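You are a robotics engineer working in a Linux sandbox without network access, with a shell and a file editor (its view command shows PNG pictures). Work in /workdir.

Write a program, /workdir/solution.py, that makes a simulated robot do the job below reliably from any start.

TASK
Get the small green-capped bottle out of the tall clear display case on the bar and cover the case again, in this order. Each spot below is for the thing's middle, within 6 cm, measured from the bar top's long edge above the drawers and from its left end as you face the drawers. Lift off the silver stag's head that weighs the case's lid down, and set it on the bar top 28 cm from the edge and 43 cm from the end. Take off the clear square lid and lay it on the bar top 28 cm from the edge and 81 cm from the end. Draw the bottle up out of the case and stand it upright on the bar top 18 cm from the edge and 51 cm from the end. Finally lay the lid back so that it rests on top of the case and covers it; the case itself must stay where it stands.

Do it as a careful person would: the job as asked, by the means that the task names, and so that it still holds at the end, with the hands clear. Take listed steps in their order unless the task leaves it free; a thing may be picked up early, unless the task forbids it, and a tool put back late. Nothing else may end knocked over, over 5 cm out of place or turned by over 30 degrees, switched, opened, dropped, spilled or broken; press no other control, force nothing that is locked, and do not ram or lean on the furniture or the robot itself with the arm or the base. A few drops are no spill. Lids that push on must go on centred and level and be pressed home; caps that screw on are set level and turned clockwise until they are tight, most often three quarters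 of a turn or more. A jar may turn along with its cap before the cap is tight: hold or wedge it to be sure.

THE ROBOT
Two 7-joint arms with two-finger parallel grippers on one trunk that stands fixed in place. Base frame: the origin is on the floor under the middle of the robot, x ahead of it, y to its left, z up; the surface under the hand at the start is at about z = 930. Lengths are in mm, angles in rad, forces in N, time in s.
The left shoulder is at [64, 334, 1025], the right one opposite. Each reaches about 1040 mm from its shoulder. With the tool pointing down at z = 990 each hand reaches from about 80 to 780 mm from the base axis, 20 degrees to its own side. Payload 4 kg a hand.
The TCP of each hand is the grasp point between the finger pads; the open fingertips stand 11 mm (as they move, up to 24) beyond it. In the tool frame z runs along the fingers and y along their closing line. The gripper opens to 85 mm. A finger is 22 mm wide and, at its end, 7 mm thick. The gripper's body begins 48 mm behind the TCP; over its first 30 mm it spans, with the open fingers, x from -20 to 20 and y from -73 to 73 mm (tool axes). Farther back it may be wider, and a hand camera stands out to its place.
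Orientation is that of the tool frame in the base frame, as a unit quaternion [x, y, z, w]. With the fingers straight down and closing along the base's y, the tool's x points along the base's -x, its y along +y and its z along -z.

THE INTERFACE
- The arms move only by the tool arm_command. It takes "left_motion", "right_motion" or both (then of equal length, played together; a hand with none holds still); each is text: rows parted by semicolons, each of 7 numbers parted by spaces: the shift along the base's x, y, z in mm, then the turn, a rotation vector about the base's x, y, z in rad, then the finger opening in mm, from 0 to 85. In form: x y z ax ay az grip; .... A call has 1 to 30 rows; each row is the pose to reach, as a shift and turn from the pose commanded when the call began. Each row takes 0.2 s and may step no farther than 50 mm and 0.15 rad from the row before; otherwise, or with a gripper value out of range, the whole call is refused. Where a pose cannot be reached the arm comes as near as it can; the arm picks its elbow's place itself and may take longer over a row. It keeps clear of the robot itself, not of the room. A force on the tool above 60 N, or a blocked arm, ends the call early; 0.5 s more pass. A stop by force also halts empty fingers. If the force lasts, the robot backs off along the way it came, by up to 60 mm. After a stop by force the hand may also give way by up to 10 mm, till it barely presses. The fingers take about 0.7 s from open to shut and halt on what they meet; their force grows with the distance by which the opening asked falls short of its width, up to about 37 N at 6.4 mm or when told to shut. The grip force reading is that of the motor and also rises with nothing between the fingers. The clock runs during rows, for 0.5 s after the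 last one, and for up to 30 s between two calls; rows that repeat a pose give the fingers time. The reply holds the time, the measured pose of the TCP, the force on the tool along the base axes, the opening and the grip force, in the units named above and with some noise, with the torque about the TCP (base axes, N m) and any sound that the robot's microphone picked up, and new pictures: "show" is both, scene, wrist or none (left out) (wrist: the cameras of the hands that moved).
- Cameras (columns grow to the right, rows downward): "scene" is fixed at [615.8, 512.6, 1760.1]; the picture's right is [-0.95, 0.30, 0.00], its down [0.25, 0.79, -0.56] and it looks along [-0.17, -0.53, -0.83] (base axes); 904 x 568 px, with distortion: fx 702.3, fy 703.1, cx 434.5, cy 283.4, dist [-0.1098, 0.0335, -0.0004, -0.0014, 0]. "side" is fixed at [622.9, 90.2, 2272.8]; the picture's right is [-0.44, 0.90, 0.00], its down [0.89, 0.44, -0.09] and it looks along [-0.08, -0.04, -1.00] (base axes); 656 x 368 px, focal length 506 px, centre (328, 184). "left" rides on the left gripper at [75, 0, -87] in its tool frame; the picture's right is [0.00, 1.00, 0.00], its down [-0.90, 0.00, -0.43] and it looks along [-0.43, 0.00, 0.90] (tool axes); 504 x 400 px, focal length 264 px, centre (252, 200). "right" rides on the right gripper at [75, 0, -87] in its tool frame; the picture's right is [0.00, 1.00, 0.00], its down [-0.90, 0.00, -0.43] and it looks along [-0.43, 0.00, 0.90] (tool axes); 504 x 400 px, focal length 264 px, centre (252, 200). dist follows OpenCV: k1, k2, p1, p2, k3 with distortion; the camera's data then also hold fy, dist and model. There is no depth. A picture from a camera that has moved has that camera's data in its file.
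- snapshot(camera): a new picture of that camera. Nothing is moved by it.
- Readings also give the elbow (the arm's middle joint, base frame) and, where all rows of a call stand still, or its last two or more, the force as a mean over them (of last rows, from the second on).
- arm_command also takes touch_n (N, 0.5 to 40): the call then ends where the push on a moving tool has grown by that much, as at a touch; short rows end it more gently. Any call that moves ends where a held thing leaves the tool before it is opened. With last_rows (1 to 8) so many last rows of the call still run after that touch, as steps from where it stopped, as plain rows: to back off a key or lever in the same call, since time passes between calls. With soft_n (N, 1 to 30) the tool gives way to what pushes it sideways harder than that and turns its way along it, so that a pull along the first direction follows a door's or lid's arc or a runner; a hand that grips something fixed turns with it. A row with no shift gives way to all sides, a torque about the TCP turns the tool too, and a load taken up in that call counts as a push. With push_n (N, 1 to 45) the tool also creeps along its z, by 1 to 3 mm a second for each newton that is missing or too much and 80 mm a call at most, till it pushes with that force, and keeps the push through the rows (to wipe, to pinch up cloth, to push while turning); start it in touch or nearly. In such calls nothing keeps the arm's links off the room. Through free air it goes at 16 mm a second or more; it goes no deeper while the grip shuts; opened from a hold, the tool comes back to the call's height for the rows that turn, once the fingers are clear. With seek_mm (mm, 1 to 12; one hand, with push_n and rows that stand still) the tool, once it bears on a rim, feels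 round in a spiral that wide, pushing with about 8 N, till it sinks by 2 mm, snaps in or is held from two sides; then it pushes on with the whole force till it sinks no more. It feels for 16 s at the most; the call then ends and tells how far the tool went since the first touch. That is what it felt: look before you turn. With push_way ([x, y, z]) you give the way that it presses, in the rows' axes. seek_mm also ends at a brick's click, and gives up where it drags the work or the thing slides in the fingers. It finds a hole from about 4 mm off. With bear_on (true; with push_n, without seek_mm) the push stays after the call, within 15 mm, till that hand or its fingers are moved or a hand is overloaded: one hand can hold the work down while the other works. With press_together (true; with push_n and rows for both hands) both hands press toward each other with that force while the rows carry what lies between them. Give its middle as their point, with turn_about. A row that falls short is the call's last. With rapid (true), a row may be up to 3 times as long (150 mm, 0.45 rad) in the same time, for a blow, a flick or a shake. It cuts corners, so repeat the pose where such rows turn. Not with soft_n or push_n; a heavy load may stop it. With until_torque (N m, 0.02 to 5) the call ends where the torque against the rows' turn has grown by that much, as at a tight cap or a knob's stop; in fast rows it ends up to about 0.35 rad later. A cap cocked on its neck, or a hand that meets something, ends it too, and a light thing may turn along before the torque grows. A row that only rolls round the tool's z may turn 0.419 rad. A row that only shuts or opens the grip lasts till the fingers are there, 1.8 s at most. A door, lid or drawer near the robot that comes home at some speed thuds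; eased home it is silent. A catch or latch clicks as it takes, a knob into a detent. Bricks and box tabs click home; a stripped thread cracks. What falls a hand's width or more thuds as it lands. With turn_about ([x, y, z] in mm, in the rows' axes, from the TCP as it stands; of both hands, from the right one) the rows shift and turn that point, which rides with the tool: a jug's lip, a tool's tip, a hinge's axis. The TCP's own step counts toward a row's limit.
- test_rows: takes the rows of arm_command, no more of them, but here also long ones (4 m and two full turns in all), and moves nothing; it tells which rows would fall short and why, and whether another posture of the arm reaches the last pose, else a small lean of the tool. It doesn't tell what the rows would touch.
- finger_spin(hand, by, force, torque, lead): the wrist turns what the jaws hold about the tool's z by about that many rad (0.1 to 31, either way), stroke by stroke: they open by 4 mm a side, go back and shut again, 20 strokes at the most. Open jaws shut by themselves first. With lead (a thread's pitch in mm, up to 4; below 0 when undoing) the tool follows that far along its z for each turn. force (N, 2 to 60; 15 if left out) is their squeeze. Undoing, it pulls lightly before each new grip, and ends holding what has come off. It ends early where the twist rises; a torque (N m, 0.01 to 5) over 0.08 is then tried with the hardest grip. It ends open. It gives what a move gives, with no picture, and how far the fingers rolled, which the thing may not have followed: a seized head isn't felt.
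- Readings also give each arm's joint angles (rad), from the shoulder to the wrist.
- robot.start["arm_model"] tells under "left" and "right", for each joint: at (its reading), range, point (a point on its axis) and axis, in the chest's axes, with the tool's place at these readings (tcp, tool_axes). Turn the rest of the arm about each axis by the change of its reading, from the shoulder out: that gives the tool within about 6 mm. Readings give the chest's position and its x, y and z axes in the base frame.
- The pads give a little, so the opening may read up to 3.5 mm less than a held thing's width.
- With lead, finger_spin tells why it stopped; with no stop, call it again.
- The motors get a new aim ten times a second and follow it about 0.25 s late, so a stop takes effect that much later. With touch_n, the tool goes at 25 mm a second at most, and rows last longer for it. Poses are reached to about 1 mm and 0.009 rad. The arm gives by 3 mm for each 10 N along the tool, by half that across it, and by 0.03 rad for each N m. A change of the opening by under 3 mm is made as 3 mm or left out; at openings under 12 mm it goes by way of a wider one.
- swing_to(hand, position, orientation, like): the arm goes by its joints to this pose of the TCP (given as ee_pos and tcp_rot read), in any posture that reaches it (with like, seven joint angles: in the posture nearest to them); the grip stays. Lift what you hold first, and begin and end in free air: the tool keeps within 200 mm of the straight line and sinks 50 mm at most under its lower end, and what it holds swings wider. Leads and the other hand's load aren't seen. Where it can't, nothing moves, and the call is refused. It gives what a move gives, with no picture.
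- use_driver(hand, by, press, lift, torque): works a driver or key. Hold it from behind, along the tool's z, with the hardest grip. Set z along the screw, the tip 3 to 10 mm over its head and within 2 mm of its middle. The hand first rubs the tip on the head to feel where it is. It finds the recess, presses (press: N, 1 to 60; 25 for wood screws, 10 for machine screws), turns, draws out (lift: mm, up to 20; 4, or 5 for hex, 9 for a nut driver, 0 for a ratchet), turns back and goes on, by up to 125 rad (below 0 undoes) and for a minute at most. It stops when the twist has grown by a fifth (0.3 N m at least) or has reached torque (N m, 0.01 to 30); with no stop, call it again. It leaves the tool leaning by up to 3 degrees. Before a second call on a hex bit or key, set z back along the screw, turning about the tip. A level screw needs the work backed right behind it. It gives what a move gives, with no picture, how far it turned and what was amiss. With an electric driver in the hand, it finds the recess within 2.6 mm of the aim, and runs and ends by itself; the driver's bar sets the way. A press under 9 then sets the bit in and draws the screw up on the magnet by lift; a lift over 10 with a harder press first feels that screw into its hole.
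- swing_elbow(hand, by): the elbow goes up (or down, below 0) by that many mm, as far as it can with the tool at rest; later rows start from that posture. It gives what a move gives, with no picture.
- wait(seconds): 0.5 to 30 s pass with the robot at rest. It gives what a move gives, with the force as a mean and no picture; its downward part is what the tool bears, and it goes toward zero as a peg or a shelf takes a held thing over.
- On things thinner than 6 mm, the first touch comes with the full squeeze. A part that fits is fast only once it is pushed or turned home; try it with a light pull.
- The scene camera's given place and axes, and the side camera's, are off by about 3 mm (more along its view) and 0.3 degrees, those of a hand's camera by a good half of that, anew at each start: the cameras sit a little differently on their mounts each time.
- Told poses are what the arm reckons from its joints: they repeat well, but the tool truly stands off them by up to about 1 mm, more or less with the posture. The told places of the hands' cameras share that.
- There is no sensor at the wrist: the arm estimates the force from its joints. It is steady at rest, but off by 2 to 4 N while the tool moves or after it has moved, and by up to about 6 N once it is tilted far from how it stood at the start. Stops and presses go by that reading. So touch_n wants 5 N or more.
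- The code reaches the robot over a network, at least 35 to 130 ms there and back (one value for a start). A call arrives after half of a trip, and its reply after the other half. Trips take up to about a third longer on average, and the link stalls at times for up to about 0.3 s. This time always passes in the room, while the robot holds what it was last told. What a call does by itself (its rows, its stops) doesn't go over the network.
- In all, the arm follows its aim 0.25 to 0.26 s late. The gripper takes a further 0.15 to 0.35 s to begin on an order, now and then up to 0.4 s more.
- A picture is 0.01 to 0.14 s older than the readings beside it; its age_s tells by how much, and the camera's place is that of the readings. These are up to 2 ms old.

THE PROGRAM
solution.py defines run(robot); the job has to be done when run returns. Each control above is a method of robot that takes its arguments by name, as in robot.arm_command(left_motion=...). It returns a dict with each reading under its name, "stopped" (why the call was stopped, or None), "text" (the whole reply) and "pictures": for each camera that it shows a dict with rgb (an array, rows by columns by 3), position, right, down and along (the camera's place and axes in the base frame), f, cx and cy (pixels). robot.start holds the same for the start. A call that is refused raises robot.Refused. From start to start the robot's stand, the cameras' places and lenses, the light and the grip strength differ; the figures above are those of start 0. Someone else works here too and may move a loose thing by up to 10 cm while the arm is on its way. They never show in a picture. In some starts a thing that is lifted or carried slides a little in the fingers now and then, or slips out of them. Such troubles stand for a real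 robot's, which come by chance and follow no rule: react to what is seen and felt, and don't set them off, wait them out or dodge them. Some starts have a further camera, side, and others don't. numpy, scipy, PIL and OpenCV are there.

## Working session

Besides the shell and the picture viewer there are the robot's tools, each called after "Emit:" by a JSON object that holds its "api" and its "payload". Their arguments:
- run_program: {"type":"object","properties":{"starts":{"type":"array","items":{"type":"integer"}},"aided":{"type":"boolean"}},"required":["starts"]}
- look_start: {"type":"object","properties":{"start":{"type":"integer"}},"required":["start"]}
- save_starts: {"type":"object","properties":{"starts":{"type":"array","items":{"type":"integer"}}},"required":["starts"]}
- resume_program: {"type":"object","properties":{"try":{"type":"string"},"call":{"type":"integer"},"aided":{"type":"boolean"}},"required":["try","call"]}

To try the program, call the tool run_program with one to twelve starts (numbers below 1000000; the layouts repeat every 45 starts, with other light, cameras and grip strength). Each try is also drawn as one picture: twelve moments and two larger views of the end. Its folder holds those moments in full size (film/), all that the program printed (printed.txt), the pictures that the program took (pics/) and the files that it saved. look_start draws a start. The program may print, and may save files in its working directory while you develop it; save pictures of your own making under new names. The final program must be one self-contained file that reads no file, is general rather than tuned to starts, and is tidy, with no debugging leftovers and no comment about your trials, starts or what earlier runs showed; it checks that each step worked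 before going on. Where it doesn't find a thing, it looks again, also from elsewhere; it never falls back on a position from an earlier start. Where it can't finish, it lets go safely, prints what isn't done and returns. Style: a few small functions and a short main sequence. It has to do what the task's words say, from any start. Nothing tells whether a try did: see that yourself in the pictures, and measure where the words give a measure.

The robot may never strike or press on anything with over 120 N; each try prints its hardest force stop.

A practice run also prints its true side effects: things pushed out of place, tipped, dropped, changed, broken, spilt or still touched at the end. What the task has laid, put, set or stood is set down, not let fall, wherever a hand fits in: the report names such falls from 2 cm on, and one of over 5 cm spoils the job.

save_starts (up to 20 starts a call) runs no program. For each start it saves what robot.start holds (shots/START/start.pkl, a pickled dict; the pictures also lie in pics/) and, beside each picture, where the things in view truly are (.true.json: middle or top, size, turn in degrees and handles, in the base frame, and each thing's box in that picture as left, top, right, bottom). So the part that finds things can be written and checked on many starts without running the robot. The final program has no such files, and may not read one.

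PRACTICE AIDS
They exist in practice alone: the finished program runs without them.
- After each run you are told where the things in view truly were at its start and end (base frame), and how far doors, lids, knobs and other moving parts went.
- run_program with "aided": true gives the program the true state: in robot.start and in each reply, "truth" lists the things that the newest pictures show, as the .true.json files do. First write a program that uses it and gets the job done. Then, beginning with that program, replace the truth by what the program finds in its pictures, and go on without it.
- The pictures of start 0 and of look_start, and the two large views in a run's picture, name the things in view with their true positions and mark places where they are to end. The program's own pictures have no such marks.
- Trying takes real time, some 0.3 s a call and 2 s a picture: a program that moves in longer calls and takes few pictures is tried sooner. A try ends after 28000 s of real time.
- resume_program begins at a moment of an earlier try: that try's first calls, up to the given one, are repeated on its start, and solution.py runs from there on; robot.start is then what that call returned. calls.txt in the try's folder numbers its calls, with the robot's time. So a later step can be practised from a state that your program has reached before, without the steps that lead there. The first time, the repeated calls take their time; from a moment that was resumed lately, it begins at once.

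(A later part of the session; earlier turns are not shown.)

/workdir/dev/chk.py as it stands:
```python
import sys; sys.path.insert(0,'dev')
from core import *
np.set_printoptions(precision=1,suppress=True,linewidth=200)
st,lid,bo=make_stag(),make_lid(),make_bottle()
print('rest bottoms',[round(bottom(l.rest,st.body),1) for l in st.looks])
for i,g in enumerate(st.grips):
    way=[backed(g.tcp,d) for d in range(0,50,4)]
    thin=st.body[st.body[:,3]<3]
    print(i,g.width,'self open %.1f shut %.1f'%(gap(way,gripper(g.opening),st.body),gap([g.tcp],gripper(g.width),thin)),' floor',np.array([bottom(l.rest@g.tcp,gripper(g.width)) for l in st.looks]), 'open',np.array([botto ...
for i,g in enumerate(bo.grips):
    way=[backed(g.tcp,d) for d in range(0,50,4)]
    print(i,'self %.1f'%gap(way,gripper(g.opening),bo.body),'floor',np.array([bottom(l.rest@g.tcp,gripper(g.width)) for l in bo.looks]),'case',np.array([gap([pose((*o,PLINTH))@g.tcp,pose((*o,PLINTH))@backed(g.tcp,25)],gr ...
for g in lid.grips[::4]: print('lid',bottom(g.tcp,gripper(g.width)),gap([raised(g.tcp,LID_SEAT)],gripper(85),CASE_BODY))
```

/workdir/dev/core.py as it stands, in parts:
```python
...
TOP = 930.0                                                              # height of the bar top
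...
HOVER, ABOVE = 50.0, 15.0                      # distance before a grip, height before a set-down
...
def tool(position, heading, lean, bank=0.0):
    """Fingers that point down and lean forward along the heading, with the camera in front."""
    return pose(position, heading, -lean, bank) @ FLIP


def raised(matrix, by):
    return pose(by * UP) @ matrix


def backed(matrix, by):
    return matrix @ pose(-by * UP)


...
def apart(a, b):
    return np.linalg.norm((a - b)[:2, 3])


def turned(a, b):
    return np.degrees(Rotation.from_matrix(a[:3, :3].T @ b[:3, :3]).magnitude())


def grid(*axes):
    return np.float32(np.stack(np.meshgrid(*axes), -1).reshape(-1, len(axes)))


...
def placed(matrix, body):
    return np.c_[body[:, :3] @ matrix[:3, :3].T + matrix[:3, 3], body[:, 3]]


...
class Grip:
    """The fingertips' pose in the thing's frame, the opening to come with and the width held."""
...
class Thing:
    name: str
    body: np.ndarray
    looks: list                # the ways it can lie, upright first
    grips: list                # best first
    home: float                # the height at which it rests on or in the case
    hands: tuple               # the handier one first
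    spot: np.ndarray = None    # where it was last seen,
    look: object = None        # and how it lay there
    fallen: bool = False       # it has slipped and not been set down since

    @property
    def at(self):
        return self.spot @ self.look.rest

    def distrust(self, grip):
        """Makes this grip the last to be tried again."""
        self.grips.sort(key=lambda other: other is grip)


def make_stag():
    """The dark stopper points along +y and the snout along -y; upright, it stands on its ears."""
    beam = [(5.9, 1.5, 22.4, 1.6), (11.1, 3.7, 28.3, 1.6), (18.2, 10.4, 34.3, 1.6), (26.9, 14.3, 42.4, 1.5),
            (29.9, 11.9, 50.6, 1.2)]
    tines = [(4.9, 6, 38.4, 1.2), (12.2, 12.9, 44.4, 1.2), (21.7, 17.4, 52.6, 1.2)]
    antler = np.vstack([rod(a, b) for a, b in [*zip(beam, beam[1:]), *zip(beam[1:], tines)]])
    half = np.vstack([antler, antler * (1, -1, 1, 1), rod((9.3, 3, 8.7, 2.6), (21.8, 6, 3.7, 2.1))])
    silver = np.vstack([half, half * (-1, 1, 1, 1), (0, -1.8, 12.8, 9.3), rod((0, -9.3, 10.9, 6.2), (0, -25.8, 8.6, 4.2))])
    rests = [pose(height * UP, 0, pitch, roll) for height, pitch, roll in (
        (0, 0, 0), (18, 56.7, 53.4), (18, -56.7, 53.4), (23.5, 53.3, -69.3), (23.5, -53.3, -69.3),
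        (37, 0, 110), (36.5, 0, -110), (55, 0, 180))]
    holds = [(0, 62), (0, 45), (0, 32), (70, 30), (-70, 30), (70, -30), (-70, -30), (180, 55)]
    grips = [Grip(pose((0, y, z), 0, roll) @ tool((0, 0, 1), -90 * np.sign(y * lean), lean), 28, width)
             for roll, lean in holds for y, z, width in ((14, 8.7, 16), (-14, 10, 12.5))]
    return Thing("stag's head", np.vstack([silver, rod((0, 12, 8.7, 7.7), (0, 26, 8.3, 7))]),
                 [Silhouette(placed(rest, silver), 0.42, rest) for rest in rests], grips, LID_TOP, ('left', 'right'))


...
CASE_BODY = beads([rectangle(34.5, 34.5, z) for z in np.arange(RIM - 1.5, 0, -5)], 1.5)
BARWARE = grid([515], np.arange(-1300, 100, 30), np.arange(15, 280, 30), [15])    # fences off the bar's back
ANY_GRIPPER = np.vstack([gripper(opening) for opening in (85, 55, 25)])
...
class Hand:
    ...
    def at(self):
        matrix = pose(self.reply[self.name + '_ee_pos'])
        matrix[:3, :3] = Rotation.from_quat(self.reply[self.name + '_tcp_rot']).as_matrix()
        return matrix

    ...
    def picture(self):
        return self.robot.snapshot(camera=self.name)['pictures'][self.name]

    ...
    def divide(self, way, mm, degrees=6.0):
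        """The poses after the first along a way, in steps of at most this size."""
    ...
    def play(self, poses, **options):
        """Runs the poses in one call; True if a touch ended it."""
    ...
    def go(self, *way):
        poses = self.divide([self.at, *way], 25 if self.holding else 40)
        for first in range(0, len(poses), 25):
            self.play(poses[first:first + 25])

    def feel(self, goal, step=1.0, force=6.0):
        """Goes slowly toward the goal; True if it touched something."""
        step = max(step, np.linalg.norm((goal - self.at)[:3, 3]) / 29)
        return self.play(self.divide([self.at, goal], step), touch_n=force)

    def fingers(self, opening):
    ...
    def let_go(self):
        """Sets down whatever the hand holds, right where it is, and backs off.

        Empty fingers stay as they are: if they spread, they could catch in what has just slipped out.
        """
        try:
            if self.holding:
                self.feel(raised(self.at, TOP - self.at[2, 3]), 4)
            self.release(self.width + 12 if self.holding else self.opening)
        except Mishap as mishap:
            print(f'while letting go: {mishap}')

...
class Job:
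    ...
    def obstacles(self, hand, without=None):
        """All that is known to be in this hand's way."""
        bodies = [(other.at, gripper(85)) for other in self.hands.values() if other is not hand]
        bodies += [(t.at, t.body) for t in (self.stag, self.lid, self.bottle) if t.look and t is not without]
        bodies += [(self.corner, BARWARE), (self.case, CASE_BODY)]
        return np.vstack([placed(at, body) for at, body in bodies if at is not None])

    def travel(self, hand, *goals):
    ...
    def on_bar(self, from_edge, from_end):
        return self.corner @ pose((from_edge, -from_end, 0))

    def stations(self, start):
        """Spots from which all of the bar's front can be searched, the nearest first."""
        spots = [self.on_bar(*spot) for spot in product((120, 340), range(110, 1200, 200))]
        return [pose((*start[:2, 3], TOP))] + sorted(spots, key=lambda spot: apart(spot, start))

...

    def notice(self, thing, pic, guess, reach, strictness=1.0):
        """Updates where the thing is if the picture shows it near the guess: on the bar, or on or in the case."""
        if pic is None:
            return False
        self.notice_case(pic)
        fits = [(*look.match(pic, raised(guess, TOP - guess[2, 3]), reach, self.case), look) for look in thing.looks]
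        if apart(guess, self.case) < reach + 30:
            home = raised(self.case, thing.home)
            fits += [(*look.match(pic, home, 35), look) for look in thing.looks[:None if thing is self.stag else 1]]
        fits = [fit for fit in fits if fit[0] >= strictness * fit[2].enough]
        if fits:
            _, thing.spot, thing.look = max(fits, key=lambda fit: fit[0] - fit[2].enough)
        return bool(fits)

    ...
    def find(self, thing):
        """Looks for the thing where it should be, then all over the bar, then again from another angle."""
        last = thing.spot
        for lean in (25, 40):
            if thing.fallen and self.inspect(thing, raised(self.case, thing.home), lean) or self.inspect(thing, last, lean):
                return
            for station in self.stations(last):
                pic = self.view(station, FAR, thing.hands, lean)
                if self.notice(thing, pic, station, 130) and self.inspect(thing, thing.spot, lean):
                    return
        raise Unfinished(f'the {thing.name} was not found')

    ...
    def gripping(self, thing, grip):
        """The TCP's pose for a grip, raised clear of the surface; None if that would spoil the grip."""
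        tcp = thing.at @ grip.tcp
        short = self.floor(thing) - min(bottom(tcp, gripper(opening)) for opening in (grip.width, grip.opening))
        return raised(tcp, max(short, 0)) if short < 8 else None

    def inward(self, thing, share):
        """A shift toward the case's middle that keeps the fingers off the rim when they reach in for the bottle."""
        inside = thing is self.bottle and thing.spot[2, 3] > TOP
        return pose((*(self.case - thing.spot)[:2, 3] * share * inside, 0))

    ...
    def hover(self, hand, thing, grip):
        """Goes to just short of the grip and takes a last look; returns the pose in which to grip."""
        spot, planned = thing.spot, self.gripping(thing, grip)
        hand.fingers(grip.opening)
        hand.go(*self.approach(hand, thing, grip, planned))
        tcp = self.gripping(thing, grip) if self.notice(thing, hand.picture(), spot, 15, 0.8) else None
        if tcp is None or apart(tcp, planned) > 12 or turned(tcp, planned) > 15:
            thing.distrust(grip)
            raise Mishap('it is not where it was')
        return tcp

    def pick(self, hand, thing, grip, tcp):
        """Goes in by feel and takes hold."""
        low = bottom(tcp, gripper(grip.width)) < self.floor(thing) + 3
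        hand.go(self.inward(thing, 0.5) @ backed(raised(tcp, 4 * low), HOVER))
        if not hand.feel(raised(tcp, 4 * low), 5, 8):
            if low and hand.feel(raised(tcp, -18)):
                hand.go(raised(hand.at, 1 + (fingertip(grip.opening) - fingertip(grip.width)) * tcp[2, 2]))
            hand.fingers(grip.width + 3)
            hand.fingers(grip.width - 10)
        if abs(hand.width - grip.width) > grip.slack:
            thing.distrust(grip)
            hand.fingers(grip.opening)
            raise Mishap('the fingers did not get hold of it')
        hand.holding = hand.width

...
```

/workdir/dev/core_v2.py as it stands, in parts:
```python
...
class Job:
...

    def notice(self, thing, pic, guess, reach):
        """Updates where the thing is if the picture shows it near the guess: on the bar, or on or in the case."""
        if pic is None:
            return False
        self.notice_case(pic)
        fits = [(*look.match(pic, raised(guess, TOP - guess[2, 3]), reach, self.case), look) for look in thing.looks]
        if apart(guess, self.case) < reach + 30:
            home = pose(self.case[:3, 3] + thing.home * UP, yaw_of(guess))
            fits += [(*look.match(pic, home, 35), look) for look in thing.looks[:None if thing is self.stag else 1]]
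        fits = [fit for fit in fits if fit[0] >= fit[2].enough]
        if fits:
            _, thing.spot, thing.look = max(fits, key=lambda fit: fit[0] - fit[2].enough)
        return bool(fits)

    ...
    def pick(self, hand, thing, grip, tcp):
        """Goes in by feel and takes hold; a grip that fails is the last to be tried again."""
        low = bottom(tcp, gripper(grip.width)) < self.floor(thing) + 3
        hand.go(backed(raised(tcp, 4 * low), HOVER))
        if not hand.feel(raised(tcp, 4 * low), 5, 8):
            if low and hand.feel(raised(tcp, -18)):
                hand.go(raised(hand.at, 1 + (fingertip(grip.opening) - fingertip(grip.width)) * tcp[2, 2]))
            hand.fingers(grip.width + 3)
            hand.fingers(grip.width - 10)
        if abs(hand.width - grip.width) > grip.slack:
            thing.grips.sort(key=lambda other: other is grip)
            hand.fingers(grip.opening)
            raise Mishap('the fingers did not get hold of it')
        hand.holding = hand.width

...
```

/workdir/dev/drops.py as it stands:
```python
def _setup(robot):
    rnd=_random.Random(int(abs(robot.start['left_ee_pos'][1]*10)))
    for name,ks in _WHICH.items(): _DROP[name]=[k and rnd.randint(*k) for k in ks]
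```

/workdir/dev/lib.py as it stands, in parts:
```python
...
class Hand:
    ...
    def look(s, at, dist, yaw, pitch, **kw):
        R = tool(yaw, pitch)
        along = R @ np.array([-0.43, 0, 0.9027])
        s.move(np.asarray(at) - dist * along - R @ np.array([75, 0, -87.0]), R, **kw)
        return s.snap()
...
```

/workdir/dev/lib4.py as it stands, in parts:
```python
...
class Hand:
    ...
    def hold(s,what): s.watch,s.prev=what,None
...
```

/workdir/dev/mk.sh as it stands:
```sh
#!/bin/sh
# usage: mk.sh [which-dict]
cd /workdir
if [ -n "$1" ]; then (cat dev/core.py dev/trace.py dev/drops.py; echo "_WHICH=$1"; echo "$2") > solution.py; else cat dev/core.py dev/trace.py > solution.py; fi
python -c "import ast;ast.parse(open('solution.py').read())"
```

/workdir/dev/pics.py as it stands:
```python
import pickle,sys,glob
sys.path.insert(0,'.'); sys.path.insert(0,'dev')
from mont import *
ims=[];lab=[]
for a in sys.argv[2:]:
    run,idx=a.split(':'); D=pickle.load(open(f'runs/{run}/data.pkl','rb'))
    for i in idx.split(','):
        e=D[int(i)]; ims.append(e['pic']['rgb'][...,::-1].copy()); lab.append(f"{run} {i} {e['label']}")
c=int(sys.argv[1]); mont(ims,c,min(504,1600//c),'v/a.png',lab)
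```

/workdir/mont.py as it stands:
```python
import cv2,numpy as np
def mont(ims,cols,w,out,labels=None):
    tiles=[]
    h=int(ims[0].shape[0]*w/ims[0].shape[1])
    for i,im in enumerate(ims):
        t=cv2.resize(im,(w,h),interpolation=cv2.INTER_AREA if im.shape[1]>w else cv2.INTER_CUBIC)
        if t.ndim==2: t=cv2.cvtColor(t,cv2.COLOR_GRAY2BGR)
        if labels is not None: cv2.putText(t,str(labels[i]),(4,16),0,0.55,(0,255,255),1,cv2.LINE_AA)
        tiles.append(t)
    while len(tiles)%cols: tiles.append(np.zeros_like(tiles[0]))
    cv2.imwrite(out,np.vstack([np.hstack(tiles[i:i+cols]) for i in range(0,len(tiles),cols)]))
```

```bash
cd /workdir && for r in 027_start26 027_start27; do echo == $r; grep -n "DEV DROP" -B4 -A3 runs/$r/log.txt | cut -c1-170; done;  grep -n "DEV DROP" -A40 runs/027_start21/log.txt | sed -n '/place bottle/,$p' | grep -v "test:" | cut -c1-200 | sed -n 1,32p
```

```text
== 027_start26
37-  52.3    l [ 602.4   30.2 1098.2] f [0.7 0.  0.9] w 19.6 gf 0.1  | [ 602.   -1. 1099.] y0 t1
38-  53.9    l [ 602.4   30.2 1098. ] f [0.7 0.  1. ] w 16.0 gf 30.9  | [ 602.   -1. 1099.] y-1 t1
39-  53.9 place stag's head
40-  56.1    l [ 603.9  167.9 1119.1] f [-0.5 -0.2  0.3] w 20.0 gf 0.1  | [817.  87. 956.] y165 t1
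41:  56.1 !! place stag's head Mishap('DEV DROP at row 4')
42-  57.1    l [ 603.3  203.3 1155.3] f [ 0.6  0.4 -0.6] w 20.0 gf 0.0  | [818.  86. 956.] y163 t1
43-  57.1 find stag's head
44-  59.1    l [ 602.9   69.1 1169.2] f [0.1 0.7 0.7] w 20.0 gf 0.1  
== 027_start27
37-  51.0    l [ 602.6  -19.2 1098.7] f [-0.8  0.6 -1.3] w 19.7 gf 0.0  | [ 602.  -51. 1099.] y0 t1
38-  52.6    l [ 602.6  -19.2 1098.6] f [-0.6  0.7 -1.4] w 15.9 gf 28.7  | [ 603.  -51. 1099.] y-2 t1
39-  52.6 place stag's head
40-  54.8    l [ 603.2  141.9 1114.4] f [-0.5  1.2 -0.5] w 19.7 gf 0.1  heard: thud | [849. -75. 957.] y71 t75
41:  54.8 !! place stag's head Mishap('DEV DROP at row 5')
42-  55.7    l [ 603.2  177.2 1149.2] f [-0.9  0.7 -0.7] w 19.7 gf 0.2  | [853. -81. 955.] y83 t70
43-  55.7 find stag's head
44-  57.7    l [ 600.2   19.5 1169.6] f [-2.2  0.1 -1.4] w 19.7 gf 0.1  
157: 181.1 !! place bottle Mishap('DEV DROP at row 10')
158- 182.1    l [ 474.9  100.5 1218.3] f [ 1.1 -1.7  0.1] w 25.2 gf 0.0  | [595. 145. 962.] y-38 t70
159- 182.1 find bottle
160- 184.2    l [ 569.3   -0.6 1143.2] f [ 0.4 -1.5  0.5] w 25.2 gf 0.0  
161- 186.1    l [ 569.1   -0.5 1143.1] f [ 0.5 -1.3 -0.1] w 84.7 gf 0.1  
162- 186.1    pic 19 call 112
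163- 186.1      match n48 r30 z930 rest z0 -> 1.00 [598.1  -0.5] y0.1 (0.0s)
164- 186.1   notice bottle False [501.3 100.5 930. ] y-0.1 look 0 | true [595. 145. 962.] y-38 t70
165- 188.5    l [ 471.7  100.4 1116. ] f [ 0.5 -2.1  0.5] w 84.7 gf 0.1  
166- 188.5    pic 20 call 115
167- 188.5   notice bottle False [501.3 100.5 930. ] y-0.1 look 0 | true [595. 145. 962.] y-38 t70
168- 190.5    l [ 473.6  100.1 1157.8] f [ 0.3 -1.1 -1. ] w 84.7 gf 0.1  
169- 190.5    pic 21 call 118
170- 190.5      match n24 r130 z930 rest z0 -> 0.67 [586.1 170.7] y0.0 (0.0s)
171- 190.5      match n96 r130 z930 rest z20 -> 0.77 [601.2 154.7] y-107.0 (2.1s)
172- 190.5   notice bottle True [601.2 154.7 930. ] y-107.0 look 1 | true [595. 145. 962.] y-38 t70
173- 194.9    l [ 572.4  154.4 1038.6] f [ 0.  -2.   0.1] w 84.7 gf 0.1  
174- 194.9    pic 22 call 121
175- 194.9      match n96 r40 z930 rest z20 -> 0.82 [594.7 147.9] y-99.8 (0.4s)
176- 194.9   notice bottle True [594.7 147.9 930. ] y-99.8 look 1 | true [595. 145. 962.] y-38 t70
177- 194.9 plan bottle
178- 194.9   -> left grip 15 [595.4 151.5 963.8  80.2 -25.   -0. ] to [498.3  86.2 981.7  80.2  65.    0. ] goal tilt 0
179- 194.9 hover bottle
180- 197.3    l [ 572.4  154.7 1038.5] f [ 0.  -1.3  0. ] w 54.1 gf 0.1  | [595. 145. 962.] y-38 t70
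181- 201.5    l [ 598.8  172.7 1009.9] f [ 1.3 -1.   0.6] w 54.1 gf 0.1  | [595. 145. 962.] y-38 t70
182- 201.5    pic 23 call 126
183- 201.5   notice bottle False [594.7 147.9 930. ] y-99.8 look 1 | true [595. 145. 962.] y-38 t70
184- 201.5 !! hover bottle Mishap('it is not where it was')
185- 202.8    l [ 602.6  193.4 1054.8] f [ 0.4 -0.5  0.7] w 54.1 gf 0.1  | [595. 145. 962.] y-38 t70
186- 202.8 find bottle
187- 207.5    l [ 569.4   -1.  1136.3] f [ 0.8 -0.6 -0.9] w 54.1 gf 0.0  
188- 209.1    l [ 569.4   -0.9 1136.3] f [ 0.8 -0.6 -1. ] w 84.7 gf 0.1  
```

```bash
cd /workdir && grep -n "  pic " runs/027_start26/log.txt | wc -l; python dev/pics.py 3 027_start26:6,7,8 027_start27:6,7,8; ls runs/027_start26 runs/027_start26/film | head -30
```

```text
39
runs/027_start26:
calls.txt
data.pkl
film
film.png
log.txt
pics
printed.txt
solution.py

runs/027_start26/film:
00_0s.png
01_20s.png
02_38s.png
03_56s.png
04_79s.png
05_102s.png
06_119s.png
07_144s.png
08_174s.png
09_210s.png
10_256s.png
11_301s.png
```

View /workdir/runs/027_start26/film.png

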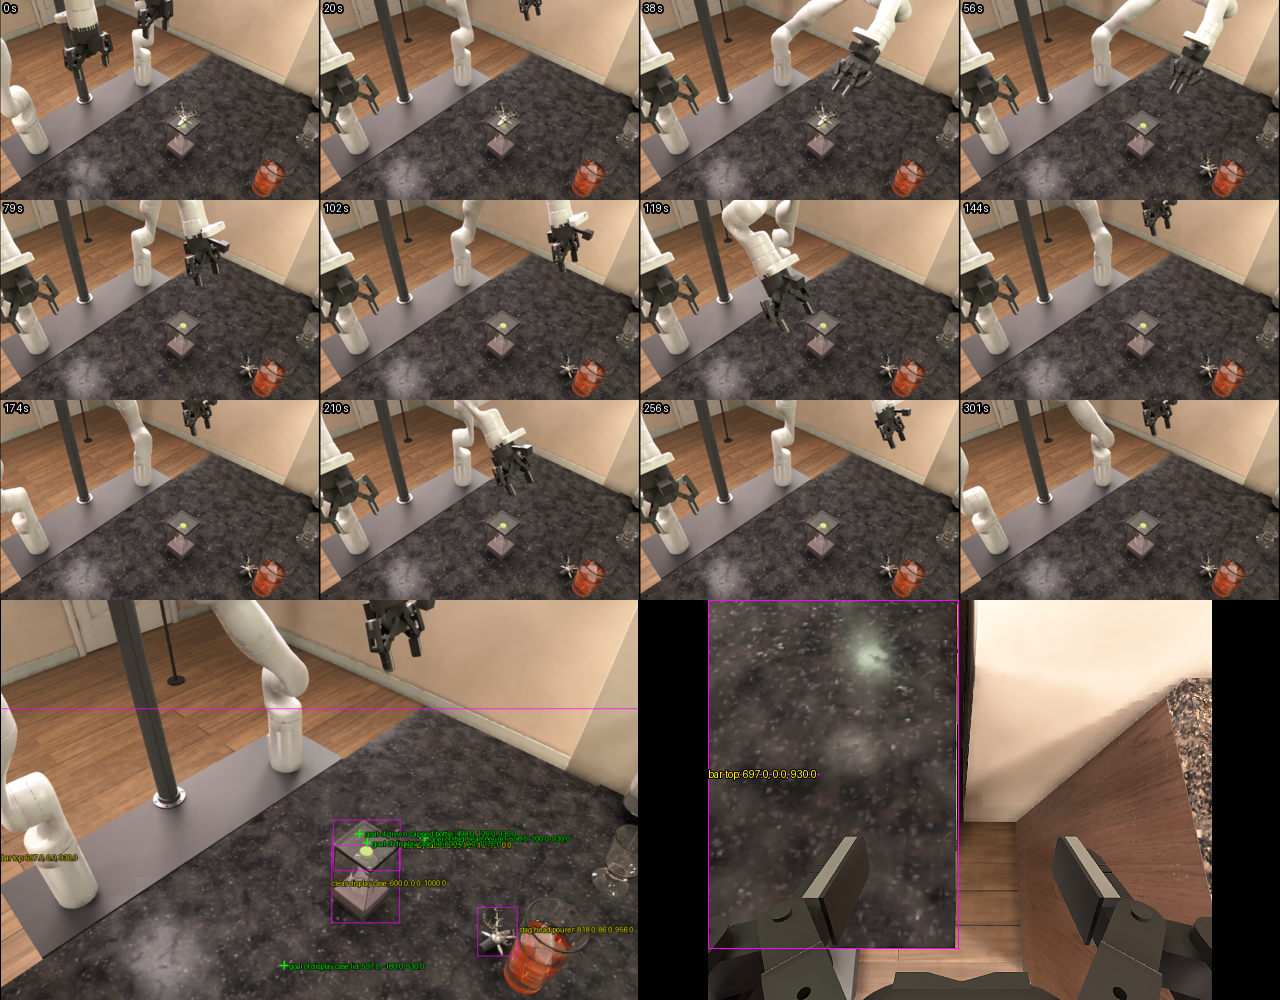

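```bash
cd /workdir && python - <<'EOF'
import json,glob,pickle,numpy as np
seen={}
for f in glob.glob('shots/*/pics/*.true.json')+glob.glob('shots/*/*.true.json'):
    T=json.load(open(f)); T=T if isinstance(T,list) else T.get('things',T)
    case=[t for t in T if t['name']=='clear display case']
    if not case: continue
    c=np.array(case[0]['centre'])
    for t in T:
        p=t.get('centre') or t.get('top')
        if p is None: continue
        seen.setdefault((t['name'],),set()).add((int(p[0]-c[0]+279),int(613-(p[1]-c[1])),int(p[2]-930),tuple(int(v) for v in t.get('size',[])),int(t.get('yaw',0))))
for k,v in sorted(seen.items(),key=lambda kv:min(kv[1])[0]):
    v=sorted(v)
    if v[0][0]<750 and v[0][2]>-20: print(k[0],len(v),v[0],v[-1][:3])
EOF
```

```text
display case lid 1 (279, 613, 140, (74, 74, 6), 0) (279, 613, 140)
clear display case 1 (279, 613, 70, (72, 72, 140), 0) (279, 613, 70)
stag head pourer 1 (281, 614, 169, (65, 70, 55), 0) (281, 614, 169)
bar top 2 (376, 613, 0, (1210, 745), -90) (377, 613, 0)
```

```bash
cd /workdir && python - <<'EOF'
import json,glob,pickle,numpy as np
seen={}
for f in glob.glob('runs/02*/data.pkl'):
    D=pickle.load(open(f,'rb'))
    if not D: continue
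    T=D[-1]['truth']; c=None
    for e in D:
        if 'clear display case' in e['truth']: c=np.array(e['truth']['clear display case']['centre']); break
    if c is None: continue
    for n,t in T.items():
        p=t['centre']
        seen.setdefault(n,set()).add((int(p[0]-c[0]+279),int(613-(p[1]-c[1])),int(p[2]-930),tuple(int(v) for v in t.get('size',[])),int(t.get('yaw',0))))
for k,v in sorted(seen.items(),key=lambda kv:min(kv[1])[0]):
    v=sorted(v)
    if v[0][0]<800 and v[0][2]>-20: print(k,len(v),v[0],v[-1][:3])
EOF
```

```text
green bottle cap 28 (78, 429, 19, (21, 21, 7), 56) (346, 520, 19)
green-capped bottle 29 (91, 402, 19, (40, 40, 93), 171) (300, 516, 19)
stag head pourer 42 (131, 236, 26, (65, 70, 55), -31) (532, 644, 25)
plug 1 (181, 1613, -4, (68, 68, 27), -90) (181, 1613, -4)
display case lid 30 (226, 897, 3, (74, 74, 6), 75) (484, 780, 6)
clear display case 18 (240, 615, 70, (72, 72, 140), 0) (295, 623, 70)
hip flask cap 1 (501, 1056, 92, (21, 20, 12), -102) (501, 1056, 92)
round hip flask 1 (501, 1056, 47, (80, 27, 95), -102) (501, 1056, 47)
sample bottle 1 (529, 1158, 55, (47, 47, 111), -90) (529, 1158, 55)
sample bottle cap 1 (529, 1158, 108, (25, 25, 13), -90) (529, 1158, 108)
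ice cube 5 (540, 560, 90, (24, 24, 24), -155) (569, 570, 89)
mixing glass 3 (559, 547, 75, (86, 84, 149), -90) (560, 550, 75)
gift box lid 1 (571, 1015, 123, (), 0) (571, 1015, 123)
cream gift box 1 (573, 1017, 61, (71, 71, 122), -49) (573, 1017, 61)
soda water bottle 1 (579, 46, 139, (84, 80, 279), -90) (579, 46, 139)
soda bottle cap 1 (579, 46, 270, (42, 42, 25), -90) (579, 46, 270)
oak barrel head 1 (582, 1215, 269, (539, 24, 539), 180) (582, 1215, 269)
bar spoon 3 (596, 746, 8, (245, 26, 26), 174) (597, 749, 8)
footed glass 3 (596, 262, 58, (77, 75, 116), -90) (597, 265, 58)
playing card box 1 (600, 974, 45, (64, 19, 91), -49) (600, 974, 45)
julep strainer 3 (607, 805, 11, (74, 155, 22), -94) (608, 808, 11)
steel muddler 1 (607, 1116, 74, (25, 25, 147), -68) (607, 1116, 74)
steel cup 1 (614, 1134, 42, (82, 80, 84), -90) (614, 1134, 42)
cut-glass tumbler 1 (640, 928, 42, (74, 73, 83), -80) (640, 928, 42)
absinthe atomiser 2 (647, 119, 52, (39, 39, 105), -90) (647, 120, 52)
atomiser cap 2 (647, 119, 111, (20, 20, 22), -90) (647, 120, 111)
atomiser button 2 (647, 119, 113, (), 0) (647, 120, 113)
lemon peel 3 (666, 187, 17, (), 0) (667, 191, 17)
small white dish 2 (667, 195, 10, (76, 74, 19), -90) (668, 198, 10)
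rubber coaster 1 (694, 47, 2, (88, 88, 4), -89) (694, 47, 2)
```

```bash
cd /workdir && grep -n "DEV DROP" -A200 runs/027_start25/log.txt | sed -n '/place bottle/,$p' | grep -v "test:\|match n\| pic " | cut -c1-230 | sed -n 14,80p
```

```text
194- 207.6   notice bottle True [610.4 237.3 930. ] y-66.1 look 1 | true [610. 235. 949.] y22 t91
195- 207.6 plan bottle
197- 207.6   -> left grip 19 [610.6 246.3 960.  132.7 -41.6  27.2] to [546.5 145.3 986.1  43.9  45.   -0. ] goal tilt 0
198- 207.6 hover bottle
199- 210.0    l [ 582.   238.4 1038.8] f [0.2 1.  3.8] w 54.4 gf 0.1  | [610. 235. 949.] y22 t91
200- 215.5    l [ 603.1  275.  1038.7] f [-2.4  1.7  0.9] w 54.4 gf 0.0  | [610. 235. 949.] y22 t91
201- 217.5    l [607.6 284.5 994.4] f [-1.   1.5  3.1] w 54.4 gf 0.0  | [610. 235. 949.] y22 t91
203- 217.5   notice bottle True [603.9 232.7 930. ] y-143.6 look 1 | true [610. 235. 949.] y22 t91
204- 217.5 !! hover bottle Mishap('it is not where it was')
205- 218.6    l [ 604.2  321.7 1028.5] f [-1.2  1.9  1.1] w 54.4 gf 0.0  | [610. 235. 949.] y22 t91
206- 218.6 find bottle
215- 220.1    l [ 600.8  358.1 1061.6] f [-1.8  1.4  2.1] w 54.4 gf 0.1  
217- 224.1    r [ 622.7   49.6 1137. ] f [ 0.6 -0.5  0.8] w 84.8 gf 0.2  
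220- 224.1   notice bottle False [603.9 232.7 930. ] y-143.6 look 1 | true [610. 235. 949.] y22 t91
221- 228.1    r [ 400.5 -339.5 1189.6] f [-0.2 -0.1  1. ] w 84.8 gf 0.2  
222- 233.7    l [ 579.1  254.3 1062. ] f [-0.7  1.9  2.9] w 54.4 gf 0.1  
223- 235.5    l [ 574.4  232.9 1038.6] f [-2.5  1.2  1.9] w 54.4 gf 0.1  
224- 237.0    l [ 574.4  232.9 1038.5] f [-2.4  1.2  1.9] w 85.3 gf 0.1  
227- 237.0   notice bottle True [611.2 237.5 930. ] y-69.7 look 1 | true [610. 235. 949.] y22 t91
228- 237.0 plan bottle
229- 237.0   -> left grip 21 [610.7 247.8 958.  -43.7  50.3 -32.4] to [553.8 144.  987.9 -94.7 -35.    0. ] goal tilt 0
230- 237.0 hover bottle
231- 239.7    l [ 574.4  232.9 1038.5] f [-2.4  1.3  1.9] w 54.4 gf 0.0  | [610. 235. 949.] y22 t91
232- 243.6    l [605.5 289.  986.9] f [-1.   2.7  2.9] w 54.4 gf 0.0  | [610. 235. 949.] y22 t91
235- 243.6   notice bottle True [608.4 235.8 930. ] y-70.0 look 1 | true [610. 235. 949.] y22 t91
236- 243.6 pick bottle
237- 244.5    l [603.6 289.  991.9] f [-0.5  2.7  1.7] w 54.4 gf 0.0  | [610. 235. 949.] y22 t91
238- 247.2    l [607.5 245.7 964.3] f [0.8 3.8 2.2] w 54.4 gf 0.1  | [610. 235. 949.] y22 t91
239- 249.5    l [607.5 246.5 960.8] f [-0.2  3.2  4.6] w 54.4 gf 0.2 stopped in row 8 (left hand): the force on the tool changed  | [610. 235. 949.] y22 t91
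240- 250.2    l [608.3 245.6 962.6] f [-0.3  3.7  2.7] w 54.4 gf 0.0  | [610. 235. 949.] y22 t91
241- 251.8    l [608.1 245.9 962.6] f [0.  2.9 2.8] w 42.4 gf 0.0  | [609. 234. 949.] y23 t91
242- 253.3    l [608.1 246.  962.7] f [-0.1  3.   3.1] w 38.4 gf 33.0  | [607. 233. 949.] y21 t91
243- 253.3 place bottle
244- 258.9    l [ 551.1  138.9 1024. ] f [0.6 0.1 1.8] w 38.4 gf 32.9  | [ 552.  153. 1012.] y-60 t1
245- 259.7    l [ 552.8  140.4 1002.8] f [ 0.2 -0.2  1.7] w 38.4 gf 33.0  | [554. 154. 991.] y-60 t1
246- 263.4    l [552.4 140.5 988.9] f [0.5 0.3 3.6] w 38.4 gf 32.7 stopped in row 16 (left hand): the force on the tool changed | [553. 154. 977.] y-60 t1
247- 265.3    l [552.4 140.5 988.9] f [0.2 0.  3.2] w 54.4 gf 0.1  | [554. 153. 976.] y-60 t0
248- 266.2    l [ 549.4  111.8 1029.6] f [0.5 0.7 1.8] w 54.4 gf 0.0  | [554. 153. 976.] y-60 t0
249- 266.2 find bottle
250- 268.6    l [ 547.8  113.8 1117. ] f [ 1.7 -0.5  1.6] w 54.4 gf 0.0  left hand out of reach, approached as far as the arm can: row 5 (row 5: joint 6 at its end (1 is at the shoulder); short 
251- 268.6 !! find bottle Mishap('the arm fell short')
252- 268.6 find bottle
253- 269.8    l [ 546.2  116.5 1118.2] f [ 0.5 -0.6  0.6] w 54.4 gf 0.1  left hand out of reach, approached as far as the arm can: row 3 (row 3: joint 6 at its end (1 is at the shoulder); short 
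254- 269.8 !! find bottle Mishap('the arm fell short')
255- 269.8 find bottle
256- 274.2    l [ 525.5  154.3 1114.6] f [1.5 0.2 2.3] w 54.4 gf 0.1  
257- 275.9    l [ 525.2  154.1 1114.9] f [2.3 0.3 1.8] w 85.3 gf 0.1  
261- 275.9   notice bottle True [555.7 153.8 930. ] y-114.7 look 0 | true [554. 153. 976.] y-60 t0
262- 275.9 find lid
263- 278.8    l [ 399.6  340.3 1190.1] f [-0.4  0.5  2.8] w 85.3 gf 0.0  
264- 282.4    r [ 625.  -147.6 1025.1] f [-0.6  0.1  0.5] w 84.8 gf 0.0  
267- 282.4   notice lid True [ 654.9 -147.3  930. ] y1.9 look 0 | true [ 653. -146.  933.] y2 t0
268- 282.4 covered
269- 282.4    covered False case [652.2  48. ] y0.7 | true [ 652.   50. 1000.] y-1 t0 lid [ 653. -146.  933.] y2 t0 corner [372.6 662.3]
270- 282.4 plan lid
271- 282.4   -> right grip 0 [ 654.2 -147.3  944.     1.9   25.    -0. ] to [ 651.6   47.9 1081.     0.7   25.     0. ] goal tilt 0
272- 282.4 hover lid
273- 283.8    r [ 633.2 -147.2  995.3] f [-0.7 -0.3  0.6] w 84.8 gf 0.0  | [ 653. -146.  933.] y2 t0
276- 283.8   notice lid True [ 654.8 -147.4  930. ] y2.6 look 0 | true [ 653. -146.  933.] y2 t0
277- 283.8 pick lid
278- 284.6    r [ 633.2 -149.1  996.7] f [-0.3 -0.4 -0.4] w 84.8 gf 0.1  | [ 653. -146.  933.] y2 t0
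279- 287.2    r [ 654.1 -146.9  954.1] f [-0.4 -0.2  0.5] w 84.8 gf 0.2  | [ 653. -146.  933.] y2 t0
280- 290.8    r [ 654.4 -147.7  943.6] f [-0.6 -0.5  2.4] w 84.8 gf 0.2 stopped in row 15 (right hand): the force on the tool change | [ 653. -146.  933.] y2 t0
281- 291.5    r [ 654.1 -147.9  948.1] f [ 0.3 -1.5 -0.6] w 84.8 gf 0.1  | [ 653. -146.  933.] y2 t0
282- 293.0    r [ 654.2 -147.9  948.2] f [-0.2  0.1 -0.1] w 76.9 gf 0.1  | [ 653. -146.  933.] y2 t0
283- 294.6    r [ 654.2 -147.8  948.5] f [-0.6 -0.1  1.1] w 73.9 gf 36.7  | [ 653. -146.  933.] y2 t0
284- 294.6 place lid
```

```bash
cd /workdir && python - <<'EOF'
p='dev/core.py'; s=open(p).read()
def rep(a,b):
    global s
    assert s.count(a)==1,(s.count(a),a)
    s=s.replace(a,b)
rep("def notice(self, thing, pic, guess, reach, strictness=1.0):","def notice(self, thing, pic, guess, reach):")
rep("fits = [fit for fit in fits if fit[0] >= strictness * fit[2].enough]","fits = [fit for fit in fits if fit[0] >= fit[2].enough]")
rep('''        return self.spot @ self.look.rest

    def distrust(self, grip):
        """Makes this grip the last to be tried again."""
        self.grips.sort(key=lambda other: other is grip)

''','''        return self.spot @ self.look.rest

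''')
rep('''    fallen: bool = False       # it has slipped and not been set down since
''','''    fallen: bool = False       # it has slipped and not been set down since
    doubt: np.ndarray = None   # a spot that the last look before a grip did not bear out
''')
rep('''        """Goes to just short of the grip and takes a last look; returns the pose in which to grip."""
''','''        """Goes to just short of the grip and takes a last look; returns the pose in which to grip.

        If the thing was found at a doubted spot again, it is this look that was at fault.
        """
''')
rep('''        tcp = self.gripping(thing, grip) if self.notice(thing, hand.picture(), spot, 15, 0.8) else None
        if tcp is None or apart(tcp, planned) > 12 or turned(tcp, planned) > 15:
            thing.distrust(grip)
''','''        if thing.doubt is not None and apart(thing.doubt, spot) < 4:
            return planned
        tcp = self.gripping(thing, grip) if self.notice(thing, hand.picture(), spot, 15) else None
        if tcp is None or apart(tcp, planned) > 12 or turned(tcp, planned) > 15:
            thing.doubt = spot
''')
rep('''        """Goes in by feel and takes hold."""''','''        """Goes in by feel and takes hold; a grip that fails is the last to be tried again."""''')
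rep('''        hand.go(self.inward(thing, 0.5) @ backed(raised(tcp, 4 * low), HOVER))
        if not hand.feel(raised(tcp, 4 * low), 5, 8):
''','''        start, *way = (self.inward(thing, share) @ backed(raised(tcp, 4 * low), back)
                       for share, back in ((0.5, HOVER), (0.5, 29), (0, 18), (0, 0)))
        hand.go(start)
        if not hand.feel(*way, step=5, force=8):
''')
rep("            thing.distrust(grip)\n            hand.fingers","            thing.grips.sort(key=lambda other: other is grip)\n            hand.fingers")
rep('''    def feel(self, goal, step=1.0, force=6.0):
        """Goes slowly toward the goal; True if it touched something."""
        step = max(step, np.linalg.norm((goal - self.at)[:3, 3]) / 29)
        return self.play(self.divide([self.at, goal], step), touch_n=force)
''','''    def feel(self, *way, step=1.0, force=6.0):
        """Goes slowly along the way; True if it touched something."""
        step = max(step, np.linalg.norm((way[-1] - self.at)[:3, 3]) / 29)
        return self.play(self.divide([self.at, *way], step), touch_n=force)
''')
rep("self.feel(raised(self.at, TOP - self.at[2, 3]), 4)","self.feel(raised(self.at, TOP - self.at[2, 3]), step=4)")
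rep('''             for roll, lean in holds for y, z, width in ((14, 8.7, 16), (-14, 10, 12.5))]
''','''             for roll, lean in holds for y, z, width in ((14, 8.7, 16), (-14, 10, 12.5))]
    grips += [Grip(backed(tool((0, -1, 8.7), heading, lean), -5), 85, 69) for lean in (45, 20) for heading in (0, 180)]
''')
rep('''        bodies += [(t.at, t.body) for t in (self.stag, self.lid, self.bottle) if t.look and t is not without]
        bodies += [(self.corner, BARWARE), (self.case, CASE_BODY)]
        return np.vstack([placed(at, body) for at, body in bodies if at is not None])
''','''        things = [thing for thing in (self.stag, self.lid, self.bottle) if thing.look]
        bodies += [(thing.at, thing.body) for thing in things if thing is not without]
        if self.corner is not None:
            free = max([500] + [(np.linalg.inv(self.corner) @ thing.spot)[0, 3] + 35 for thing in things])
            bodies += [(self.on_bar(free, 0), BARWARE), (self.case, CASE_BODY)]
        return np.vstack([placed(at, body) for at, body in bodies if at is not None])
''')
rep("BARWARE = grid([515],","BARWARE = grid([15],")
rep("product((120, 340), range(110, 1200, 200))","product((130, 390), range(110, 1200, 200))")
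rep("self.notice(thing, pic, station, 130)","self.notice(thing, pic, station, 135)")
open(p,'w').write(s)
EOF
python dev/chk.py | sed -n 18,21p | cut -c1-150
dev/mk.sh "{'bottle':[(6,9)]}" "
_ms=make_stag
def make_stag():
    t=_ms(); t.grips=t.grips[16:]+t.grips[:16]; return t
"
```

```text
16 69 self open 7.5 shut 7.5  floor [  -2.6   -5.  -147.5   -4.2 -160.7  -96.9  -95.5 -233.7] open [   1.6   -3.7 -147.5   -4.5 -160.7]
17 69 self open 7.5 shut 7.5  floor [  -2.6 -147.5   -5.  -160.7   -4.2  -96.9  -95.5 -233.7] open [   1.6 -147.5   -3.7 -160.7   -4.5]
18 69 self open 8.9 shut 8.9  floor [  -0.1   -7.   -28.1   -5.8  -50.5 -122.5 -121.1 -308.6] open [  5.4  -7.1 -28.1  -7.5 -50.5]
19 69 self open 8.9 shut 8.9  floor [  -0.1  -28.1   -7.   -50.5   -5.8 -122.5 -121.1 -308.6] open [  5.4 -28.1  -7.1 -50.5  -7.5]
```

Emit:
{"api": "run_program", "payload": {"starts": [22,28,29], "aided": true}}

```text
start 22: the program ran to its end; ended at 336 s after 371 calls; force stops 0; side effects: dash bottle was dropped, not set down; green-capped bottle was let fall 11 cm into its place; picture: runs/028_start22/film.png
truly, at the start (base frame, mm): stag head pourer middle [602.0, -51.0, 1099.0], turned 0.0 degrees; bar top top [697.0, -50.0, 930.0], turned -90.0 degrees; display case lid middle [600.0, -50.0, 1070.0], turned 0.0 degrees; clear display case middle [600.0, -50.0, 1000.0], turned 0.0 degrees
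truly, at the end (base frame, mm): stag head pourer middle [606.0, 131.0, 956.0], turned 2.0 degrees; bar top top [697.0, -50.0, 930.0], turned -90.0 degrees; display case lid middle [605.0, -251.0, 933.0], turned 0.0 degrees; green-capped bottle middle [598.0, -62.0, 1004.0], turned -22.0 degrees; clear display case middle [605.0, -55.0, 1000.0], turned 2.0 degrees; green bottle cap middle [598.0, -62.0, 1051.0], turned -22.0 degrees; ice cube middle [861.0, 3.0, 1020.0], turned -155.0 degrees; ice cube middle [881.0, 12.0, 1035.0], turned -52.0 degrees; mixing glass middle [881.0, 13.0, 1005.0], turned -90.0 degrees; julep strainer middle [929.0, -245.0, 941.0], turned -94.0 degrees; bar spoon middle [918.0, -186.0, 938.0], turned 174.0 degrees
truly, parts that move: right bar cupboard drawer slides from 0 (shut) to 455 (open) mm: 0 at the start, 0 to 0 on the way, 0 at the end; top left bar cupboard drawer slides from 0 (shut) to 455 (open) mm: 0 at the start, 0 to 0 on the way, 0 at the end; second left bar cupboard drawer slides from 0 (shut) to 455 (open) mm: 0 at the start, 0 to 0 on the way, 0 at the end; gift box lid turns from 0 (shut) to 170 (open) degrees: -0 at the start, -0 to -0 on the way, -0 at the end
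stag's head: it is not where it was
stag's head: the fingers did not get hold of it
stag's head: the fingers did not get hold of it
bottle: DEV DROP at row 7
  found bottle look 0 [ 594.  -57. 1004.] y-25 t0
bottle: the fingers did not get hold of it
  found bottle look 0 [ 594.  -58. 1004.] y-24 t0
bottle: the fingers did not get hold of it
  found bottle look 0 [ 596.  -59. 1004.] y-24 t0
bottle: the fingers did not get hold of it
  found bottle look 0 [ 596.  -59. 1004.] y-24 t0
bottle: the fingers did not get hold of it
  found bottle look 0 [ 596.  -59. 1004.] y-23 t0
bottle: the fingers did not get hold of it
  found bottle look 0 [ 596.  -60. 1004.] y-23 t0
bottle: the fingers did not get hold of it
  found bottle look 0 [ 596.  -60. 1004.] y-23 t0
bottle: the fingers did not get hold of it
  found bottle look 0 [ 596.  -60. 1004.] y-23 t0
bottle: the fingers did not get hold of it
  found bottle look 0 [ 597.  -61. 1004.] y-23 t0
bottle: the fingers did not get hold of it
Stopped: the bottle could not be put in its place. Not done: stand the bottle on the bar; cover the case; check the stag's head; check the bottle; take the hands away
t=336 calls 371 tests 208 pics 33

start 28: the program ran to its end; ended at 339 s after 213 calls; force stops 0; side effects: none; picture: runs/028_start28/film.png
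truly, at the start (base frame, mm): stag head pourer middle [552.0, -1.0, 1099.0], turned 0.0 degrees; bar top top [647.0, 0.0, 930.0], turned -90.0 degrees; display case lid middle [550.0, 0.0, 1070.0], turned 0.0 degrees; clear display case middle [550.0, 0.0, 1000.0], turned 0.0 degrees
truly, at the end (base frame, mm): stag head pourer middle [552.0, 95.0, 956.0], turned 0.0 degrees; bar top top [647.0, 0.0, 930.0], turned -90.0 degrees; display case lid middle [550.0, -2.0, 1070.0], turned 0.0 degrees; green-capped bottle middle [453.0, 104.0, 976.0], turned -111.0 degrees; clear display case middle [550.0, -2.0, 1000.0], turned -1.0 degrees; green bottle cap middle [453.0, 104.0, 1023.0], turned -111.0 degrees; hip flask cap middle [772.0, -443.0, 1022.0], turned -102.0 degrees; round hip flask middle [772.0, -443.0, 977.0], turned -102.0 degrees
truly, parts that move: gift box lid turns from 0 (shut) to 170 (open) degrees: -0 at the start, -0 to -0 on the way, -0 at the end
stag's head: it is not where it was
stag's head: the fingers did not get hold of it
stag's head: the fingers did not get hold of it
bottle: DEV DROP at row 9
  found bottle look 1 [418.  11. 949.] y-83 t91
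bottle: it is not where it was
  found bottle look 1 [418.  11. 949.] y-83 t91
lid: it slipped out of the fingers
  found lid look 0 [ 554. -195.  933.] y0 t0
t=339 calls 213 tests 55 pics 33

start 29: the program ran to its end; ended at 382 s after 204 calls; force stops 1, the hardest at 60 N; side effects: barrel head is still touched; picture: runs/028_start29/film.png
truly, at the start (base frame, mm): stag head pourer middle [652.0, -1.0, 1099.0], turned 0.0 degrees; bar top top [747.0, 0.0, 930.0], turned -90.0 degrees; display case lid middle [650.0, 0.0, 1070.0], turned 0.0 degrees; clear display case middle [650.0, 0.0, 1000.0], turned 0.0 degrees
truly, at the end (base frame, mm): stag head pourer middle [633.0, -30.0, 1098.0], turned -47.0 degrees; bar top top [747.0, 0.0, 930.0], turned -90.0 degrees; display case lid middle [650.0, 8.0, 1070.0], turned -1.0 degrees; clear display case middle [650.0, 7.0, 1000.0], turned -1.0 degrees; sample bottle cap middle [900.0, -545.0, 1038.0], turned -90.0 degrees; hip flask cap middle [872.0, -443.0, 1022.0], turned -102.0 degrees; sample bottle middle [900.0, -545.0, 985.0], turned -90.0 degrees; round hip flask middle [872.0, -443.0, 977.0], turned -102.0 degrees; oak barrel head middle [958.0, -595.0, 1199.0], turned -175.0 degrees; gift box lid middle [942.0, -402.0, 1053.0], turned to -0.0 degrees (shut 0.0, open 170.0); steel muddler middle [978.0, -503.0, 1004.0], turned -68.0 degrees; cream gift box middle [944.0, -404.0, 991.0], turned -49.0 degrees; steel cup middle [985.0, -521.0, 972.0], turned -90.0 degrees; playing card box middle [971.0, -361.0, 975.0], turned -49.0 degrees; straw pack middle [1087.0, -532.0, 1030.0], turned -91.0 degrees; gin bottle cap middle [1088.0, -468.0, 1066.0], turned -90.0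 degrees
truly, parts that move: top left bar cupboard drawer slides from 0 (shut) to 455 (open) mm: 0 at the start, 0 to 0 on the way, 0 at the end; right bar cupboard drawer slides from 0 (shut) to 455 (open) mm: 0 at the start, 0 to 0 on the way, 0 at the end; gift box lid turns from 0 (shut) to 170 (open) degrees: -0 at the start, -0 to -0 on the way, -0 at the end
stag's head: it is not where it was
stag's head: the fingers did not get hold of it
stag's head: the fingers did not get hold of it
stag's head: the fingers did not get hold of it
stag's head: the fingers did not get hold of it
stag's head: stopped in row 7 (right hand): the force on the tool passed its limit at 60 N (the readings are from after the stop); the commanded pose is now the measured one
stag's head: stopped in row 6 (right hand): the arm was blocked (hand on something outside); the commanded pose is now the measured one
stag's head: stopped in row 5 (right hand): the arm was blocked (hand on something outside); the commanded pose is now the measured one
stag's head: stopped in row 5 (right hand): the arm was blocked; the commanded pose is now the measured one
stag's head: stopped in row 5 (right hand): the arm was blocked (hand on something outside); the commanded pose is now the measured one
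Stopped: the stag's head could not be put in its place. Not done: set the stag's head on the bar; lay the lid on the bar; stand the bottle on the bar; cover the case; check the stag's head; check the bottle; take the hands away
t=382 calls 204 tests 71 pics 40
```

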